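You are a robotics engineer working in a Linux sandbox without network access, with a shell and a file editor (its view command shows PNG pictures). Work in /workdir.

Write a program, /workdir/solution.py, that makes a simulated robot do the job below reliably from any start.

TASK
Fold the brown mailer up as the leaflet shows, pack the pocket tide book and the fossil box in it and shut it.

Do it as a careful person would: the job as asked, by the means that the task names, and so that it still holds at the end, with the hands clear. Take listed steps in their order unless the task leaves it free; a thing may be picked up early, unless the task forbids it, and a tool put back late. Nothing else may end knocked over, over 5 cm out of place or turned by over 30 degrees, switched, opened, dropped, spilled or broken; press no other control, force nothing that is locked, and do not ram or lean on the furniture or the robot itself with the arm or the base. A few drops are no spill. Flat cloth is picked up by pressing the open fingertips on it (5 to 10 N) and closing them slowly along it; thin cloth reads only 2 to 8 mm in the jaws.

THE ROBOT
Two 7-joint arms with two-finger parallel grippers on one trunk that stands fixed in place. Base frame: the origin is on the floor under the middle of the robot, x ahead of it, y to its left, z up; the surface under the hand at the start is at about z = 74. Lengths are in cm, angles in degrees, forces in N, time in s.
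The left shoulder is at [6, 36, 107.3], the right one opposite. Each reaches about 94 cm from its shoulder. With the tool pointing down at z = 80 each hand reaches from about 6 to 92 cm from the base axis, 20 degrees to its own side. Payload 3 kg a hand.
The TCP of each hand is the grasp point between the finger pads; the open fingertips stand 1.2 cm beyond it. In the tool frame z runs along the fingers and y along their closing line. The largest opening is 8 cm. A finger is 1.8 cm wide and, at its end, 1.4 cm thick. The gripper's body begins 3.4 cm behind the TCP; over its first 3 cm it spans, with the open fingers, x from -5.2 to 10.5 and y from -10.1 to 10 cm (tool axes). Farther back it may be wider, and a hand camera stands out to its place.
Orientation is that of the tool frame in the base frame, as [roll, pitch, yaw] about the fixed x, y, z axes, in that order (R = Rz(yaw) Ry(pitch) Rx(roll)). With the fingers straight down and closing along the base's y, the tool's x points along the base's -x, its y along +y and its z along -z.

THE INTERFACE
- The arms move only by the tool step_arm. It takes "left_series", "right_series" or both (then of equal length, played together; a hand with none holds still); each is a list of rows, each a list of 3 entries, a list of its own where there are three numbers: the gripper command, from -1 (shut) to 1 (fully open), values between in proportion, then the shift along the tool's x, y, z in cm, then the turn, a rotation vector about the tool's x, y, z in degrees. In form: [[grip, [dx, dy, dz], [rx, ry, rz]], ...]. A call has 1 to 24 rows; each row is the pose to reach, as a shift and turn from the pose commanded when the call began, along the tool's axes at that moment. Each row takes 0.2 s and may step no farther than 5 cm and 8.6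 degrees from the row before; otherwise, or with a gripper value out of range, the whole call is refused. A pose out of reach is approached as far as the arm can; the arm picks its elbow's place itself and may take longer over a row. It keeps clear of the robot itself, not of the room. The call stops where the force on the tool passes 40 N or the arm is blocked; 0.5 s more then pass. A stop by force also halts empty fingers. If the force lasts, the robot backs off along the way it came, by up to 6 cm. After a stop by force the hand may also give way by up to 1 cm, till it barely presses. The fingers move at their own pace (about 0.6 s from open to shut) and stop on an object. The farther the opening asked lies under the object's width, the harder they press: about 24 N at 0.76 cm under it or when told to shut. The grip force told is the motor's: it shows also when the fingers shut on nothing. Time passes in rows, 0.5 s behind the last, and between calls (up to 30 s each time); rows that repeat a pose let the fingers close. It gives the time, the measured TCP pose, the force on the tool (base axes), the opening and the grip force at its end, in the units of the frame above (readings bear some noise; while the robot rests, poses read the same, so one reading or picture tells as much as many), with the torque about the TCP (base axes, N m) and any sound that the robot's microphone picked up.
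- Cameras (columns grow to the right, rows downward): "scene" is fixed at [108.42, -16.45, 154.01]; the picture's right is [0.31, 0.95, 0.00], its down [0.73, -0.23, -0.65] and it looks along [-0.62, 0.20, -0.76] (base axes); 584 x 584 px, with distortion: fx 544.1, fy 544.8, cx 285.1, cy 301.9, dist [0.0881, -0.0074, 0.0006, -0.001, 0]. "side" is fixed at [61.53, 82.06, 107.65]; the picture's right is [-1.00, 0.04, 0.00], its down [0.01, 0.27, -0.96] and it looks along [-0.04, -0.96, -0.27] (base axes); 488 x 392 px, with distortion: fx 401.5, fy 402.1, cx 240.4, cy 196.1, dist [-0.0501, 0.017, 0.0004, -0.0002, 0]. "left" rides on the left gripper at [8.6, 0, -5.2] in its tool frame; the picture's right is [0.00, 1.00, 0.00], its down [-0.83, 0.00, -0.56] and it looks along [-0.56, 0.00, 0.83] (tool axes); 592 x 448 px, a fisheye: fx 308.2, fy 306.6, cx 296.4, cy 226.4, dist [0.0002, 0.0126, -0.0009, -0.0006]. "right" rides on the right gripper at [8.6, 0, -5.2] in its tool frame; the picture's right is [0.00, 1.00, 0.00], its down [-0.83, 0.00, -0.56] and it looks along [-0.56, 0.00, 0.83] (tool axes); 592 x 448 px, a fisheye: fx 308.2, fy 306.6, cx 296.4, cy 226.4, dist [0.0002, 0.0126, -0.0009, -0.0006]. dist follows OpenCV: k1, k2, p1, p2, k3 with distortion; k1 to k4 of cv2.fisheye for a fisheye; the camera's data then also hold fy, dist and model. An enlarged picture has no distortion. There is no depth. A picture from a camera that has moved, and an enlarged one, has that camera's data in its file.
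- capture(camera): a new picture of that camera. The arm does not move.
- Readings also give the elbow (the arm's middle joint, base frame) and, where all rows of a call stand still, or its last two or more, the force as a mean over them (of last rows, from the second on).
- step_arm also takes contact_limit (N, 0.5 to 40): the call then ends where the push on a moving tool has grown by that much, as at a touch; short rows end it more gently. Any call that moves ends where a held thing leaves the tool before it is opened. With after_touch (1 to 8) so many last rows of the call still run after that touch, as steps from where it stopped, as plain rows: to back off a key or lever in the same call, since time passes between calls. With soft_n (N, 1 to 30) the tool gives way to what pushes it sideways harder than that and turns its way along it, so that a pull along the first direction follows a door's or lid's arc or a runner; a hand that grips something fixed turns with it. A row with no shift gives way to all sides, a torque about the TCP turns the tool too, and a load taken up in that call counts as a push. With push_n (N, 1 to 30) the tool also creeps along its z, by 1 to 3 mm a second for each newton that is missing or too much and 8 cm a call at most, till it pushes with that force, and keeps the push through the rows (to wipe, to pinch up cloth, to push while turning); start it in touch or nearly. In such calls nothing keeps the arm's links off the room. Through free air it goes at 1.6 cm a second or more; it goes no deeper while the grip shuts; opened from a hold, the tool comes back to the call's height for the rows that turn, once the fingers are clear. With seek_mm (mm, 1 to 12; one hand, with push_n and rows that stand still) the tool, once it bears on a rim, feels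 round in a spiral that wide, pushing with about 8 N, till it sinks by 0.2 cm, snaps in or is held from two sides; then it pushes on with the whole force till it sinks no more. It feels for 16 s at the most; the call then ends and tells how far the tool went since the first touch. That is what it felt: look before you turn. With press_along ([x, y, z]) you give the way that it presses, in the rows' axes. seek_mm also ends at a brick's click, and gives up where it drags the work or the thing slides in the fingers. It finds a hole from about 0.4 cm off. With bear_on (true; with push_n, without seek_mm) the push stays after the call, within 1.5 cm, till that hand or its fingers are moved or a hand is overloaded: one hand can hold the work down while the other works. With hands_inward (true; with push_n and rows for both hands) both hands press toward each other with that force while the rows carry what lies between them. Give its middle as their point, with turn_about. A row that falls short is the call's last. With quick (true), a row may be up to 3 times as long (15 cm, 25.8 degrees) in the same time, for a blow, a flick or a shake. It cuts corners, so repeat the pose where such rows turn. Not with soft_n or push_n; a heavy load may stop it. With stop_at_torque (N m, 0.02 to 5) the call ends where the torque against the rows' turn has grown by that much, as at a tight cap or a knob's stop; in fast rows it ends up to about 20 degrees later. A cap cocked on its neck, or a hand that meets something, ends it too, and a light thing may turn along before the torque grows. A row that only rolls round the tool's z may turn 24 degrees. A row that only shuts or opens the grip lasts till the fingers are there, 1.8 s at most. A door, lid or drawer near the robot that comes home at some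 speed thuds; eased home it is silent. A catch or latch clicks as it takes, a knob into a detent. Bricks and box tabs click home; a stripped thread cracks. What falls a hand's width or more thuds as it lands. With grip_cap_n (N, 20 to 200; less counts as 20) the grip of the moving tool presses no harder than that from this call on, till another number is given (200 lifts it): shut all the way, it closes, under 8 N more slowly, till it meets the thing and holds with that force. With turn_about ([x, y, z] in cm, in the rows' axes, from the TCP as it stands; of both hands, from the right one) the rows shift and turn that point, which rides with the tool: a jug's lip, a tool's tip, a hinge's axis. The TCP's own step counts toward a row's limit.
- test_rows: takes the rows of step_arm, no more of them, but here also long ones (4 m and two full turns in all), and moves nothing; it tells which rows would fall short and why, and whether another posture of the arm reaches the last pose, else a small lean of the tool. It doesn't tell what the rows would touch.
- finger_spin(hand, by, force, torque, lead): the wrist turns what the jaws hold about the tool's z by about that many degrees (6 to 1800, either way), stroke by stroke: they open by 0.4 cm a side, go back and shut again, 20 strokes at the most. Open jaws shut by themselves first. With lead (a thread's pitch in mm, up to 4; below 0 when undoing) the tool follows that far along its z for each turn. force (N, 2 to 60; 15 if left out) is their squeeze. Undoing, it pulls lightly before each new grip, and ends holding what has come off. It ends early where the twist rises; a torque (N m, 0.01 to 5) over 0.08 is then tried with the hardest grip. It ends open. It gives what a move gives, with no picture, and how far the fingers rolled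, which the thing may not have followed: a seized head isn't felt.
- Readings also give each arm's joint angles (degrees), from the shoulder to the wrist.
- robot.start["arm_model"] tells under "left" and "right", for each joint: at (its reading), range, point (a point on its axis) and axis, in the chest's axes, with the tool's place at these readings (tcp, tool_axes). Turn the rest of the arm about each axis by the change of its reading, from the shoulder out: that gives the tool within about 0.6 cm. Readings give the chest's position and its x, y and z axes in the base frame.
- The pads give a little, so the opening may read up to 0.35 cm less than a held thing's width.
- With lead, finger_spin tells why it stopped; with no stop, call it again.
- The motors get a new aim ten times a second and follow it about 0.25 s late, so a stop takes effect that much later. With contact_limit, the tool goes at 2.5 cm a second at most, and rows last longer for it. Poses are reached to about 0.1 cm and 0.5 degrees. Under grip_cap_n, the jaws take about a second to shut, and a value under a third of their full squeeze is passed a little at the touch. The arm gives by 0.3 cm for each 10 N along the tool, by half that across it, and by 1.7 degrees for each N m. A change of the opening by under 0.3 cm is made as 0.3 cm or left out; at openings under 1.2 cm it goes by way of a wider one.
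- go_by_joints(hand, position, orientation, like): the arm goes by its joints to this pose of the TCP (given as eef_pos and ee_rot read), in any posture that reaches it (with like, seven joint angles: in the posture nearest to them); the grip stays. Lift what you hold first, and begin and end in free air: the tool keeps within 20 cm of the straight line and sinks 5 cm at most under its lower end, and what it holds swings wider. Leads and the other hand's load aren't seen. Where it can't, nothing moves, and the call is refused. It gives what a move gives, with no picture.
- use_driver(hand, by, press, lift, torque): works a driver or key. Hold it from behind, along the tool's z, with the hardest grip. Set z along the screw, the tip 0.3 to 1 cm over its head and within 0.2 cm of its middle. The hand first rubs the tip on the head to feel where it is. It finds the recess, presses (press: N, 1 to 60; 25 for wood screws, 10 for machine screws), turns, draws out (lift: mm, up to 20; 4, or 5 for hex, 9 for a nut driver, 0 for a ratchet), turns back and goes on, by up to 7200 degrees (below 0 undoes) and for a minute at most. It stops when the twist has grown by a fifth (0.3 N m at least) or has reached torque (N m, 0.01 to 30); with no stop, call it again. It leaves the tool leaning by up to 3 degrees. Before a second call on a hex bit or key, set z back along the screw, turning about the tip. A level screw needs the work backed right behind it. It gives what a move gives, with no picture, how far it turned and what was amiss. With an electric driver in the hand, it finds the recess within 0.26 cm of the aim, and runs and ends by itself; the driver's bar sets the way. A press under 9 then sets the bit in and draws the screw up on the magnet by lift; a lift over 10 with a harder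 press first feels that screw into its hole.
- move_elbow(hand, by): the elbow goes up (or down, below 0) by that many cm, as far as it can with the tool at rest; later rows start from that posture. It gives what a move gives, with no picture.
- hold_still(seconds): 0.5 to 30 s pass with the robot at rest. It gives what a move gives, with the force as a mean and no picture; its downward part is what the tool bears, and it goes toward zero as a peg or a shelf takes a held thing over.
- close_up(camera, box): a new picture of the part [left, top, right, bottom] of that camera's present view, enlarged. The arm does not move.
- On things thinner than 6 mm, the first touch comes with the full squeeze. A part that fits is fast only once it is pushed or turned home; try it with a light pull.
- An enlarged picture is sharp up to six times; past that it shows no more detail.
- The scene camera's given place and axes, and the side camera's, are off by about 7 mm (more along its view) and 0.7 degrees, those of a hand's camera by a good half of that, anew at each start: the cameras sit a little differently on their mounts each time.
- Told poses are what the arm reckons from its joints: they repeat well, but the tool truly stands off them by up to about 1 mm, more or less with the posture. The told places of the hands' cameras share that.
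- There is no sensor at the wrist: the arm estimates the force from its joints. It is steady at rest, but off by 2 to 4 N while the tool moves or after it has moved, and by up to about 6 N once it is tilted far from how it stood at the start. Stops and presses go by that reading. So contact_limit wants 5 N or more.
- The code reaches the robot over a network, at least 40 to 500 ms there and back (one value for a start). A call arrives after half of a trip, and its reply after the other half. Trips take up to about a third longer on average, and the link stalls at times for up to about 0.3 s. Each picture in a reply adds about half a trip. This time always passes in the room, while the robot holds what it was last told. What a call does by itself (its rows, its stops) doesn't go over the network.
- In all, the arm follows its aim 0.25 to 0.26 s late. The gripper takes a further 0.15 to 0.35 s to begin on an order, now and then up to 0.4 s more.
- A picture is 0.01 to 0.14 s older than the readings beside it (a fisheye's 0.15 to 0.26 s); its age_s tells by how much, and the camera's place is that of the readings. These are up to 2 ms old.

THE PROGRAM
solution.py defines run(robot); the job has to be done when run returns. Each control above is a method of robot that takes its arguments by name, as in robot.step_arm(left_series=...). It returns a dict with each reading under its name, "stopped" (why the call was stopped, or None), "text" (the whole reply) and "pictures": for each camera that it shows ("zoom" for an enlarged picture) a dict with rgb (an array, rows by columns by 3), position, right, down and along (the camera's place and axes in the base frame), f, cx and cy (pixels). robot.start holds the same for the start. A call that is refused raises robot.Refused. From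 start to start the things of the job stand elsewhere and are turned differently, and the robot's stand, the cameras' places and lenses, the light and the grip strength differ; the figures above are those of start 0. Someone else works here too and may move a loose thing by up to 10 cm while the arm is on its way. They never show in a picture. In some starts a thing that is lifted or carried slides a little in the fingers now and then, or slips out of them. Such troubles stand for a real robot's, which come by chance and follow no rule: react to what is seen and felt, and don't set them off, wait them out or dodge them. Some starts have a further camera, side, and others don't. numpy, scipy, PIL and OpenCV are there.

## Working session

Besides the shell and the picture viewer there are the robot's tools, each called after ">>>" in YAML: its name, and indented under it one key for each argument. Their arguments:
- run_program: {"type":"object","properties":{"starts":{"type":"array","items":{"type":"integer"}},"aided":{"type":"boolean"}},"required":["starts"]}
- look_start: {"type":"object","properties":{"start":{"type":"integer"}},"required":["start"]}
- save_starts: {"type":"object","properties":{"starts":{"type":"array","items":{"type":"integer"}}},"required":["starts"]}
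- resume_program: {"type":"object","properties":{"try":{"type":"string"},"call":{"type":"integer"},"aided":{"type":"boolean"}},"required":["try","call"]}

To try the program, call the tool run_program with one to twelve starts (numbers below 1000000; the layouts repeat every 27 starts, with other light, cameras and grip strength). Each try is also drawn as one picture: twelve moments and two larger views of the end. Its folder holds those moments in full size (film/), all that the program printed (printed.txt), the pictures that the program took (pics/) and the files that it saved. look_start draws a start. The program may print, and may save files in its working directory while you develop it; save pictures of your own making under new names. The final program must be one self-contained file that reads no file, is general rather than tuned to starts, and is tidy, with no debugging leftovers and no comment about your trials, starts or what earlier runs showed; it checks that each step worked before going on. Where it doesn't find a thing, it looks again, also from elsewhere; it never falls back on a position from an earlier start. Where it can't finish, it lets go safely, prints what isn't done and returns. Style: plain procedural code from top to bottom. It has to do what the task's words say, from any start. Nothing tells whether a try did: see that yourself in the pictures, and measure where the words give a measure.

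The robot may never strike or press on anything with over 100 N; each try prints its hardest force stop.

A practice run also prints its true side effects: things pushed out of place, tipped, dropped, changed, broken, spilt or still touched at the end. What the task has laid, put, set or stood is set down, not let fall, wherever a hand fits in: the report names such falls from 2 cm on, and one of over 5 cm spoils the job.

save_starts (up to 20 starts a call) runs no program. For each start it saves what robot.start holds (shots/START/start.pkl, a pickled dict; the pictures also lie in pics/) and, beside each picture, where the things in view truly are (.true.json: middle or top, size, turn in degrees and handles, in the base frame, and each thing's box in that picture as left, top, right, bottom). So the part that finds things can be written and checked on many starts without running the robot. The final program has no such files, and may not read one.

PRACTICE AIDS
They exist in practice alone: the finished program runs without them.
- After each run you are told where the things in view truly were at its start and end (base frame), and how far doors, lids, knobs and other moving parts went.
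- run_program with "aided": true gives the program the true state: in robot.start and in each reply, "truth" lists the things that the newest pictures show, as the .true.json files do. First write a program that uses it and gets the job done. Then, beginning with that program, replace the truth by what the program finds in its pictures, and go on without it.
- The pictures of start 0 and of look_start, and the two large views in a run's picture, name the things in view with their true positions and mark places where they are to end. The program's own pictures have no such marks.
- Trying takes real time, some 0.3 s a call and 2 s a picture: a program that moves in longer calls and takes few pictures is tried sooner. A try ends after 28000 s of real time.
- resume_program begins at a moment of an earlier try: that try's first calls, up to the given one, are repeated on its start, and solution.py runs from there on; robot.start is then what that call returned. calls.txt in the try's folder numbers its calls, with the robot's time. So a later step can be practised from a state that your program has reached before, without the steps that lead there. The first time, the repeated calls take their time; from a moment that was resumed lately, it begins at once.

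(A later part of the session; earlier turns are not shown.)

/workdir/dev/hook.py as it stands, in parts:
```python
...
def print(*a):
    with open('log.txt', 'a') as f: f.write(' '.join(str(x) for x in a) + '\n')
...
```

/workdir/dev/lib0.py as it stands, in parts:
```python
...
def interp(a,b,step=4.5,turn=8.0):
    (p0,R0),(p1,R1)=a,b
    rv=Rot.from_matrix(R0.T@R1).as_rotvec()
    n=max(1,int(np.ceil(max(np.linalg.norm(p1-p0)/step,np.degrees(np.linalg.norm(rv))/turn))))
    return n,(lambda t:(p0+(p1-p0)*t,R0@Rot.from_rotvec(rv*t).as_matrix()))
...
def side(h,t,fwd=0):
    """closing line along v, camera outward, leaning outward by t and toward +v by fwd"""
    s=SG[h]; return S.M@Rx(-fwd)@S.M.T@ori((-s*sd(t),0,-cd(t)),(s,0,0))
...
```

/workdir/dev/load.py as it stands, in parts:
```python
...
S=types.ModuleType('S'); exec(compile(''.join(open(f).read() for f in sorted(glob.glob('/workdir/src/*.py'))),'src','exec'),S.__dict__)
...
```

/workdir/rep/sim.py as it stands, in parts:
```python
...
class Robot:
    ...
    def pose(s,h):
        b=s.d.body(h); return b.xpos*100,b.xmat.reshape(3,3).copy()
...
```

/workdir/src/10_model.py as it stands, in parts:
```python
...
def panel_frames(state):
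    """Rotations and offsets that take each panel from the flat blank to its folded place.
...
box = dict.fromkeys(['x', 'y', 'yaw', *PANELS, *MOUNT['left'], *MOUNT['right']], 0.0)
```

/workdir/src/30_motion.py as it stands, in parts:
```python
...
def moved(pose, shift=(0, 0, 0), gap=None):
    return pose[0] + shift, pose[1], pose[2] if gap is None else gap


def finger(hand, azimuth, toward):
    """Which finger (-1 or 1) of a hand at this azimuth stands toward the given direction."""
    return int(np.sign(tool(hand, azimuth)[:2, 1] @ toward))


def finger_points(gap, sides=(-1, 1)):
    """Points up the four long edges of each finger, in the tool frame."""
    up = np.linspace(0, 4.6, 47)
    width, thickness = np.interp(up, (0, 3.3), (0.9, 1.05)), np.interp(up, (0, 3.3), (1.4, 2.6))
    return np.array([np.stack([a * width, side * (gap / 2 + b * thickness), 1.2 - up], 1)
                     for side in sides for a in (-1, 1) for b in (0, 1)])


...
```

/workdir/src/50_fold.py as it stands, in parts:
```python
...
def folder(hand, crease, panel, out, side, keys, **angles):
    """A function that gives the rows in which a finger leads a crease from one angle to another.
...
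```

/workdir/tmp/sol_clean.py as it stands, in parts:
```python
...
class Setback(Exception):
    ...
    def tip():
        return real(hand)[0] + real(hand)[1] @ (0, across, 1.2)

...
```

View /workdir/tmp/vv.png

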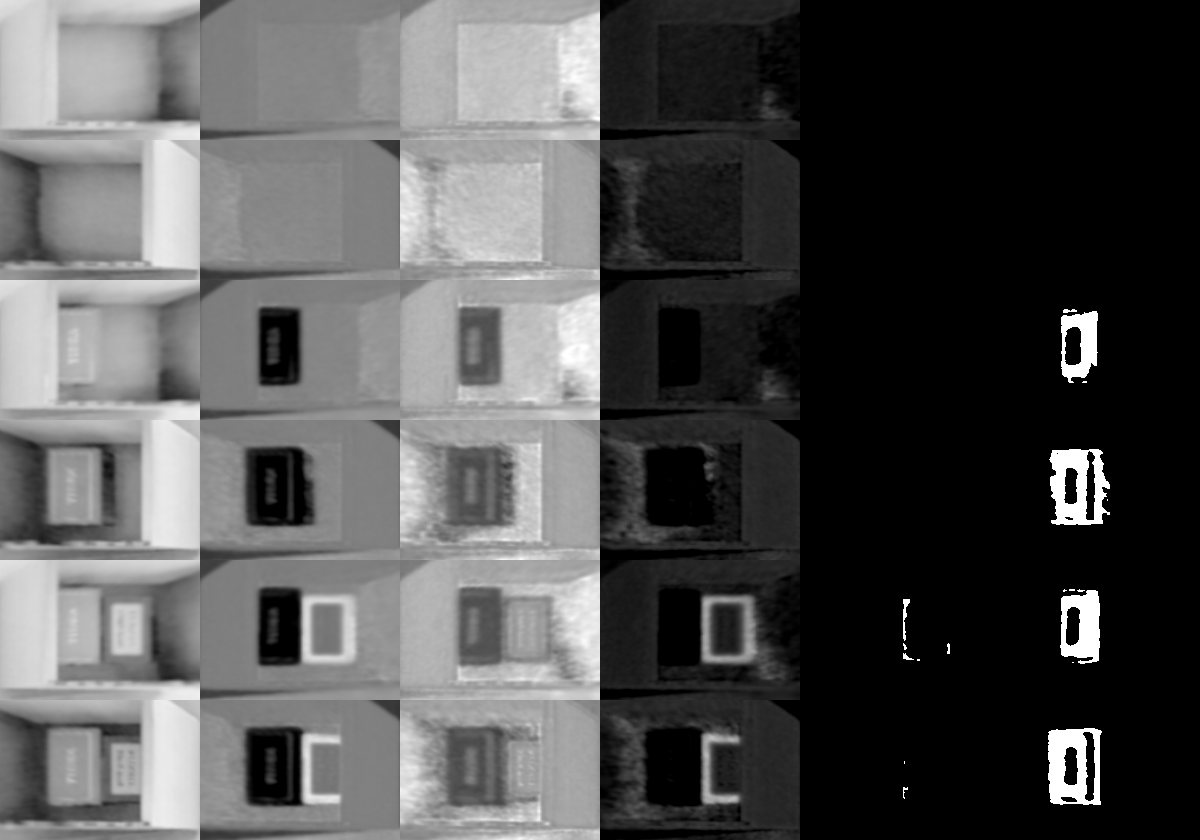

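```bash
cd /workdir && sed -n 60,70p rep/full.py; sed -n 1,110p rep/sim.py | cut -c1-250
```

```text
os.makedirs('/workdir/tmp/'+out,exist_ok=True); os.chdir('/workdir/tmp/'+out)
for f in glob.glob('*'): os.remove(f)
r=Full(**{**dict(x=M['centre'][0],y=M['centre'][1],yaw=M['yaw'],lo=-60),**kw}); formed and r.formed(); r.preset(**pre); r.start['truth']=r.truth()
sp=importlib.util.spec_from_file_location('sol','/workdir/solution.py'); m=importlib.util.module_from_spec(sp); sp.loader.exec_module(m)
t=time.time()
try: getattr(m,fn)(r)
except Exception: open('log.txt','a').write(traceback.format_exc())
open('log.txt','a').write(f'sim {r.d.time:.0f}s real {time.time()-t:.0f}s peak {r.peak:.0f}N\n')
"""Rough local stand-in: floating hands + hinged blank, same call interface."""
import numpy as np, mujoco, copy
from scipy.spatial.transform import Rotation as Rot, Slerp
from PIL import Image
import arms
T=0.13
def mesh(name,pts): return f'<mesh name="{name}" vertex="{" ".join(f"{x/100:.5f}" for p in pts for x in p)}"/>'
def slab(poly): return [(x,y,z) for x,y in poly for z in (-T,T)]
def rect(a,b,c,d): return [(a,c),(b,c),(b,d),(a,d)]
PAN={} # name: parent, hinge point, axis, polys
PAN['floor']=(None,(0,0),None,[rect(-7.75,7.75,-5.55,5.55)]+[rect(s*7.75,s*8.67,a,b) for s in(-1,1) for a,b in((-5.55,-4.05),(-1.75,1.75),(4.05,5.55))]+[rect(s*8.35,s*8.67,-5.55,5.55) for s in (-1,1)])
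PAN['front wall']=('floor',(0,-5.65),(-1,0,0),[rect(-8.4,-1.05,-11.35,-5.65),rect(1.05,8.4,-11.35,-5.65),rect(-1.05,1.05,-10.3,-5.65)])
PAN['back wall']=('floor',(0,5.65),(1,0,0),[rect(-8.4,8.4,5.65,11.5)])
PAN['lid']=('back wall',(0,11.5),(1,0,0),[rect(-7.6,7.6,11.5,22.35)])
PAN['tuck flap']=('lid',(0,22.35),(1,0,0),[[(s*x,y) for s in(-1,1) for x,y in((7.1,22.35),(7.1,25.35),(6.82,26.4),(6.05,27.17),(5,27.45))]])
for n,s in(('left',-1),('right',1)):
    ax=(0,-s,0)
    PAN[n+' outer wall']=('floor',(s*8.8,0),ax,[rect(s*8.8,s*14.65,-5.72,5.72)])
    PAN[n+' wall top']=(n+' outer wall',(s*14.65,0),ax,[rect(s*14.65,s*15.35,-5.3,5.3)])
    PAN[n+' inner wall']=(n+' wall top',(s*15.35,0),ax,[[(s*15.35,-5.3),(s*21,-5),(s*21,5),(s*15.35,5.3)]]+[rect(s*20,s*21.22,t*2.1,t*3.7) for t in(-1,1)])
    for m,t in(('front',-1),('back',1)):
        PAN[f'{n} {m} ear']=(m+' wall',(s*8.4,0),ax,[[(s*x,t*y) for x,y in((8.4,5.85),(13.5,5.85),(13.5,9.6),(11.1,11),(8.4,11))]])
    PAN[n+' lid wing']=('lid',(s*7.55,0),ax,[[(s*x,y) for x,y in[(7.55,11.7),(8.3,11.75),(9.2,12.2),(10.1,12.9),(10.9,13.7),(11.7,14.8),(12.58,16.2),(12.58,19.8),(7.6,21.55)]]])
LEN={'front wall':16.8,'back wall':16.8,'lid':15.2,'tuck flap':14.2,'outer wall':11.3,'wall top':10.6,'inner wall':10.6,'ear':5.15,'wing':9.85}
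def length(n): return [v for k,v in LEN.items() if n.endswith(k)][0]
def build(x,y,yaw,mu_card=0.45,mu_side=0.6,lo=-5,items=(),edge=20):
    A=[];  k=[0]
    def body(n):
        par,c,ax,polys=PAN[n]; pc=PAN[par][1] if par else None
        if par: s=f'<body name="{n}" pos="{(c[0]-pc[0])/100} {(c[1]-pc[1])/100} 0"><joint name="{n}" axis="{ax[0]} {ax[1]} {ax[2]}" range="{lo} {130 if n.endswith(("top","inner wall")) else 180}" damping="0.002" armature="2e-5" stiffness="1" friction
        else: s=f'<body name="floor" pos="{x/100} {y/100} {(74+T)/100}" euler="0 0 {yaw}"><freejoint name="floor"/>'
        for p in polys:
            k[0]+=1; A.append(mesh(f'm{k[0]}',slab([(a-c[0],b-c[1]) for a,b in p])))
            sh=0.85+0.15*((len(n)*7)%5)/4
            s+=f'<geom type="mesh" contype="{17 if "front" in n else 9}" mesh="m{k[0]}" density="180" friction="{mu_card}" rgba="{.75*sh} {.55*sh} {.3*sh} 1"/>'
        return s+''.join(body(m) for m in PAN if PAN[m][0]==n)+'</body>'
    W=body('floor'); ACT=''; EQ=''
    for s,nm in((1,'p'),(-1,'n')):
        A.append(mesh('f'+nm,[(a*0.9,s*b,1.2) for a in(-1,1) for b in(0.02,1.4)]+[(a*1.05,s*b,z) for a in(-1,1) for b in(0.02,2.6) for z in(-2.1,-3.4)]))
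    A.append(mesh('body',[(a*1.5,b*10.1,-3.4) for a in(-1,1) for b in(-1,1)]+[(a*3.1,b*10.2,z) for a in(-1,1) for b in(-1,1) for z in(-6,-10.3)]))
    for h in('left','right'):
        C='contype="2" conaffinity="1"' if h=='left' else 'contype="4" conaffinity="3"'
        W+=f'<body name="t_{h}" mocap="true"><site name="t_{h}"/></body><body name="{h}" gravcomp="1"><joint name="{h}" type="free"/><site name="{h}"/><inertial pos="0 0 0" mass="1.5" diaginertia=".01 .01 .01"/>'
        col='.85 .85 .9 1' if h=='left' else '.9 .85 .85 1'
        W+=f'<geom name="{h}_body" type="mesh" mesh="body" {C} rgba="{col}" friction="0.4"/><geom name="{h}_block" type="box" pos="-.041 0 -.0655" size=".011 .018 .0195" {C} rgba="{col}" friction="0.4"/><geom name="{h}_cam" type="box" pos=".087 0 -.0
        W+=f'<geom name="{h}_wrist" type="cylinder" pos="0 0 -.18" size=".05 .078" {C} rgba="{col}" friction="0.4"/>'
        for s,nm in((1,'p'),(-1,'n')):
            W+=f'<body name="{h}{nm}" gravcomp="1"><joint name="{h}{nm}" type="slide" axis="0 {s} 0" range="0 .04" armature="0.3" damping="60"/><inertial pos="0 0 0" mass=".05" diaginertia="1e-5 1e-5 1e-5"/><geom name="{h}_f{nm}" type="mesh" mesh="f{
            ACT+=f'<position name="{h}{nm}" joint="{h}{nm}" kp="6300" forcerange="-24 24"/>'
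        W+='</body>'
        EQ+=f'<joint joint1="{h}p" joint2="{h}n" solref="0.003 1" solimp=".99 .999 .001"/>'
        for i in range(6):
            g=[0]*6; g[i]=1
            ACT+=f'<position site="{h}" refsite="t_{h}" gear="{" ".join(map(str,g))}" kp="{2800 if i<3 else 34}" kv="{120 if i<3 else 1.0}"/>'
    for nm,p,sz,yw in items:
        W+=f'<body name="{nm}" pos="{p[0]/100} {p[1]/100} {p[2]/100}" euler="0 0 {yw}"><freejoint/><geom type="box" contype="9" size="{sz[0]/200} {sz[1]/200} {sz[2]/200}" mass="0.05" friction="0.5" rgba=".1 .5 .5 1"/></body>'
    return f'''<mujoco><option timestep="0.001" integrator="implicitfast" cone="elliptic" impratio="10"/>
    <default><geom solref="0.003 1" solimp="0.99 0.999 0.001"/><joint solreflimit="0.003 1"/></default><asset>{"".join(A)}</asset>
    <worldbody><geom name="desk" type="plane" pos="0 0 0.74" size="2 2 .1" friction="0.7" contype="0" conaffinity="8" rgba=".2 .4 .3 1"/><geom name="deskbox" type="box" pos="{edge/100+.5} 0 0.72" size=".5 1 .02" friction="0.45" contype="0" conaffinit
DOWN=np.diag([-1.,1,-1])
class Refused(Exception): pass
class Robot:
    Refused=Refused
    def __init__(s,x=49.6,y=3.9,yaw=-98,ratio=0.52,My=1.0,**kw):
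        s.m=mujoco.MjModel.from_xml_string(build(x,y,yaw,**kw)); s.d=mujoco.MjData(s.m); m,d=s.m,s.d
        s.names=[n for n in PAN if n!='floor']; s.j=np.array([m.joint(n).id for n in s.names]); s.q=m.jnt_qposadr[s.j]
        s.My=np.array([length(n) for n in s.names])*My/100; s.ratio=ratio
        s.rest=np.zeros(len(s.j)); s.width=np.full(len(s.j),14.); s.latched=set()
        s.cmd={'left':(np.array([56.57,20.75,98.88]),DOWN),'right':(np.array([57.79,-16.18,103.24]),DOWN)}; s.g={'left':1.,'right':1.}; s.gap={'left':8.,'right':8.}
        for h in s.cmd: s.place(h,*s.cmd[h])
        s.arm={h:arms.Arm(h) for h in s.cmd}; s.bad={}; s.peak=0; s.crease(); mujoco.mj_forward(m,d); s.start=s.reply(None); s.start['truth']=s.truth(); s.frames=[]; s.film=0; s.tf=0
    def place(s,h,p,R):
        m,d=s.m,s.d; a=m.joint(h).qposadr[0]; d.qpos[a:a+3]=p/100; d.qpos[a+3:a+7]=np.roll(Rot.from_matrix(R).as_quat(),1); s.cmd[h]=(p,R); s.aim(h,p,Rot.from_matrix(R).as_quat())
        for n in'pn': d.qpos[m.joint(h+n).qposadr[0]]=s.gap[h]/200; d.ctrl[m.actuator(h+n).id]=s.gap[h]/200
    def aim(s,h,p,q):
        i=s.m.body('t_'+h).mocapid[0]; s.d.mocap_pos[i]=p/100; s.d.mocap_quat[i]=(q[3],q[0],q[1],q[2])
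    def crease(s):
        th=np.degrees(s.d.qpos[s.q]); e=th-s.rest; over=np.abs(e)-s.width; k=over>0
        s.rest[k]+=(np.sign(e)*over*s.ratio)[k]; s.width[k]+=(over*(1-s.ratio))[k]
        s.m.qpos_spring[s.q]=np.radians(s.rest); s.m.jnt_stiffness[s.j]=s.My*np.interp(s.width,[14,16,30],[1.1,1.15,0.9])/np.radians(s.width)
        for n in('left','right'):
            i=[s.names.index(n+x) for x in(' outer wall',' wall top',' inner wall')]
            A=np.radians(np.cumsum(th[i])); tab=(8.8+np.cos(A)@[5.85,.7,5.9],.13+np.sin(A)@[5.85,.7,5.9])
            if n not in s.latched and abs(tab[0]-8.05)<0.25 and tab[1]<0.25 and A[2]>4: s.latched.add(n); s.sound=n+' click'
            if n in s.latched: s.m.qpos_spring[s.q[i]]=np.pi/2; s.m.jnt_stiffness[s.j[i]]=5
    def preset(s,**a):
        for n,v in a.items():
            i=s.names.index(n.replace('_',' ')); s.d.qpos[s.q[i]]=np.radians(v); P=(v+6)/0.6-14; s.rest[i]=s.ratio*P; s.width[i]=14+P*(1-s.ratio)
        s.crease(); mujoco.mj_forward(s.m,s.d)
    def formed(s):
        s.preset(front_wall=89.5,back_wall=89.5,left_front_ear=90,left_back_ear=90,right_front_ear=90,right_back_ear=90,left_outer_wall=90,right_outer_wall=90,left_wall_top=90,right_wall_top=90,left_inner_wall=90,right_inner_wall=90)
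        s.latched={'left','right'}; s.crease()
    def pose(s,h):
        b=s.d.body(h); return b.xpos*100,b.xmat.reshape(3,3).copy()
    def force(s,h): return 28*(s.pose(h)[0]-s.d.body('t_'+h).xpos*100)
    def tick(s,n=10):
        for h in s.cmd:
            want=(s.g[h]+1)*4 if s.g[h]>-0.999 else -0.8
            s.gap[h]+=np.clip(want-s.gap[h],-0.013*n,0.013*n)
            for k in'pn': s.d.ctrl[s.m.actuator(h+k).id]=s.gap[h]/200
        mujoco.mj_step(s.m,s.d,n); s.crease()
        if s.film and s.d.time>=s.tf: s.tf=s.d.time+s.film; s.frames.append(s.d.qpos.copy())
    def watch(s):
        f=np.zeros(6)
        for i in range(s.d.ncon):
            c=s.d.contact[i]; a,b=[s.m.geom(g).name or s.m.body(s.m.geom_bodyid[g]).name for g in c.geom]
            if any(x.endswith(('_body','_block','_cam','_wrist')) for x in(a,b)) or (a.startswith('left_') and b.startswith('right_')):
                mujoco.mj_contactForce(s.m,s.d,i,f); s.bad[a+'~'+b]=max(s.bad.get(a+'~'+b,0),f[0])
    def near(s):
        m,d=s.m,s.d; nm=lambda g: m.geom(g).name or m.body(m.geom_bodyid[g]).name
```

```bash
cd /workdir && grep -o '_cam" type="box"[^{]*' rep/sim.py; cat > rep/clear.py <<'E'
import sys; sys.path[:0]=['/workdir/rep','/workdir/dev']
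from load import *
def boxpts(c,h,n=(3,5,5)): return np.stack(np.meshgrid(*[np.linspace(a-b,a+b,k) for a,b,k in zip(c,h,n)]),-1).reshape(-1,3)
def parts(gap):
    body=np.array([(a*np.interp(-z,(3.4,6),(1.5,3.1)),y,z) for a in(-1,-.5,0,.5,1) for y in np.linspace(-10.1,10.1,41) for z in(-3.4,-4.3,-5.2,-6,-7,-8,-9,-10.3)])
    return {'palm':body,'block':boxpts((-4.1,0,-6.55),(1.1,1.8,1.95),(4,7,7)),'cam':boxpts((8.7,0,-5.3),(1.8,1.8,1.8),(5,5,5)),'f-':S.finger_points(gap,(-1,)).reshape(-1,3),'f+':S.finger_points(gap,(1,)).reshape(-1,3)}
def clear(pose,state,skip=(),limit=1.2):
    F=S.panel_frames(state); out={}
    for pn,P in parts(pose[2]).items():
        W=P@pose[1].T+pose[0]
        if W[:,2].min()<limit: out[pn+'~desk']=W[:,2].min()
        for name,(a,b,o) in zip(S.PANELS,S.SIDES):
            if (pn[0]=='f' and name in skip): continue
            R,t=F[name]; L=(W-t)@R; side=(L@o.T-np.sum(a*o,1)).max(1); dz=np.abs(L[:,2]-S.HALF)-S.HALF
            d=np.hypot(side.clip(0),dz.clip(0)); m=d.min()
            ins=side<0
            if ins.any() and L[ins,2].min()<S.HALF<L[ins,2].max() and m<0.5: m=-min(S.HALF-L[ins,2].min(),L[ins,2].max()-S.HALF,-side[ins].min())
            if m<limit: out[f'{pn}~{name}']=m
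    return ' '.join(f'{k}:{v:.1f}' for k,v in out.items())
if __name__=='__main__':
    hand='left'; s=-1; name='left back ear'
    for keys in ([(0, s * 13.7, 11, 2.9, 7.5, 12, 31, 0), (20, s * 13.0, 11, 2.9, 6, 5, 31, 0),(60, s * 12.6, 11, 2.7, 3.5, -45, 16, -14), (105, s * 12.6, 11, 2.4, 3, -90, 0, -8)],)+tuple(eval(a) for a in sys.argv[1:]):
      for back in(90,94):
        S.box.update(back=back,front=88); S.box[name]=-25; print('back',back)
        fold=S.folder(hand,name,name,(0,1),[S.finger(hand,0,(0,1))],keys)
        for a in(-32,-20,-10,0,20,40):
            p=fold(a,a)[0]; st={**S.box,name:a}; print(' ',a,p[0].round(1),clear(p,st,[name]),'| off',clear(S.moved(p,S.V),st,[name]) if a<-15 else '')
E
python3 rep/clear.py
```

```text
_cam" type="box" pos=".087 0 -.054" euler="0 -34 0" size=".0135 .0135 .0135" 
_cam" type="box" pos=".058 0 -.075" euler="0 -35 0" size=".035 .008 .005" 
back 90
  -32 [-11.9   5.    3.7] palm~left wing:-0.8 block~left wing:-0.4 cam~desk:1.2 | off palm~left wing:0.0 block~left wing:-1.4 cam~desk:1.2
  -20 [-12.9   4.    3.7] palm~left wing:0.4 block~left wing:0.5 cam~desk:1.2 | off palm~left wing:0.6 block~left wing:-0.4 cam~desk:1.2
  -10 [-13.9   3.1   3.7] palm~left wing:1.2 cam~desk:1.2 | off 
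  0 [-14.7   2.3   3.7] cam~desk:1.2 | off 
  20 [-13.9   1.5   3.9]  | off 
  40 [-11.9   0.6   4.2] palm~left wing:0.7 | off 
back 94
  -32 [-12.    4.6   3.9] palm~left wing:-0.9 block~left wing:-0.9 | off palm~left wing:0.0 block~left wing:-1.9
  -20 [-13.    3.7   3.8] palm~left wing:0.5 block~left wing:0.1 | off palm~left wing:0.7 block~left wing:-0.7
  -10 [-13.9   2.8   3.7] block~left wing:1.2 | off 
  0 [-14.7   2.1   3.7]  | off 
  20 [-13.9   1.2   3.9]  | off 
  40 [-11.9   0.4   4.1] palm~left wing:0.6 f-~left front ear:1.0 | off 
```

```bash
cd /workdir && cat > tmp/o.py <<'E'
import sys; sys.path[:0]=['/workdir/rep','/workdir/dev']
from clear import *
hand='left'; s=-1; name='left back ear'; rng=np.random.default_rng(0)
def cost(k,a,show=False):
    S.box.update(back=92,front=88); S.box[name]=a
    p=S.folder(hand,name,name,(0,1),[S.finger(hand,0,(0,1))],[(a,s*k[0],11,*k[1:])])(a,a)[0]; m=9
    for q in(p,S.moved(p,0.9*S.V)):
        c=clear(q,S.box,[name],3); m=min([m]+[float(x.split(':')[1])-(.3 if 'desk' in x or 'inner' in x else 0) for x in c.replace('left ','').replace('front ','').replace('back ','').replace('right ','').split()])
        if show: print('   ',clear(q,S.box,[name]))
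    R,t=S.panel_frames(S.box)[name]; tip=(S.finger_points(p[2],[S.finger(hand,0,(0,1))])[:,0]@p[1].T+p[0]-t)@R
    i=np.argsort(-tip[:,2])[:2]; inside=13.5+tip[i,0].max(); near=-tip[i,2].max()
    if show: print('   inside',inside,tip[i].round(1))
    return m-3*max(0,1.2-inside)-3*max(0,tip[i,1].min()-9)
for a in(-30,-18):
    k=np.array([13.7,2.9,7.5,12,31,0.]); b=cost(k,a)
    for i in range(500):
        n=(k+rng.normal(0,1,6)*[.2,.15,.4,4,2,3]*rng.choice([.4,1])).clip([12,2,4,-30,0,-25],[16,4,8,45,50,25]); c=cost(n,a)
        if c>=b: k,b=n,c
    print(a,k.round(1),b); cost(k,a,True)
E
python3 tmp/o.py
```

```text
-30 [13.6  2.1  8.  33.9 29.4  0.8] 0.5
    f-~desk:1.0 f-~left inner:0.8
    block~left wing:0.5 f-~desk:1.0 f-~left inner:0.8
   inside 1.3700318633413566 [[-12.1   9.7  -0.3]
 [-13.7   8.9  -0.5]]
-18 [13.1  2.   8.  32.5 29.6  4.5] 1.0
    
    block~left wing:1.0
   inside 1.2128607868951278 [[-12.3   9.9  -0.1]
 [-13.8   9.   -0.5]]
```

```bash
cd /workdir && python3 rep/clear.py "[(-25, s * 13.5, 11, 2.4, 8, 28, 29, 2),(0, s * 13.6, 11, 2.9, 7.5, 12, 31, 0), (20, s * 13.0, 11, 2.9, 6, 5, 31, 0),(60, s * 12.6, 11, 2.7, 3.5, -45, 16, -14), (105, s * 12.6, 11, 2.4, 3, -90, 0, -8)]" | tail -14
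```

```text
back 90
  -32 [-13.6   4.9   3.7] palm~left wing:0.5 block~left wing:0.6 f-~left top:1.1 f-~left inner:1.0 | off palm~left wing:0.9 block~left wing:0.0 f-~left top:1.1 f-~left inner:1.0
  -20 [-14.5   4.1   3.7] palm~left wing:1.1 f-~left inner:1.0 | off block~left wing:0.6 f-~left inner:1.0
  -10 [-14.6   3.3   3.7] f-~left inner:1.2 | off 
  0 [-14.6   2.3   3.7] cam~desk:1.2 | off 
  20 [-13.9   1.5   3.9]  | off 
  40 [-11.9   0.6   4.2] palm~left wing:0.7 | off 
back 94
  -32 [-13.6   4.5   3.9] palm~left wing:0.7 block~left wing:0.2 f-~left inner:1.2 | off palm~left wing:1.1 block~left wing:-0.4 f-~left inner:1.2
  -20 [-14.5   3.7   3.9] block~left wing:1.2 f-~left inner:1.2 | off block~left wing:0.3 f-~left inner:1.2
  -10 [-14.6   2.9   3.8]  | off 
  0 [-14.6   2.1   3.7]  | off 
  20 [-13.9   1.2   3.9]  | off 
  40 [-11.9   0.4   4.1] palm~left wing:0.6 f-~left front ear:1.0 | off 
```

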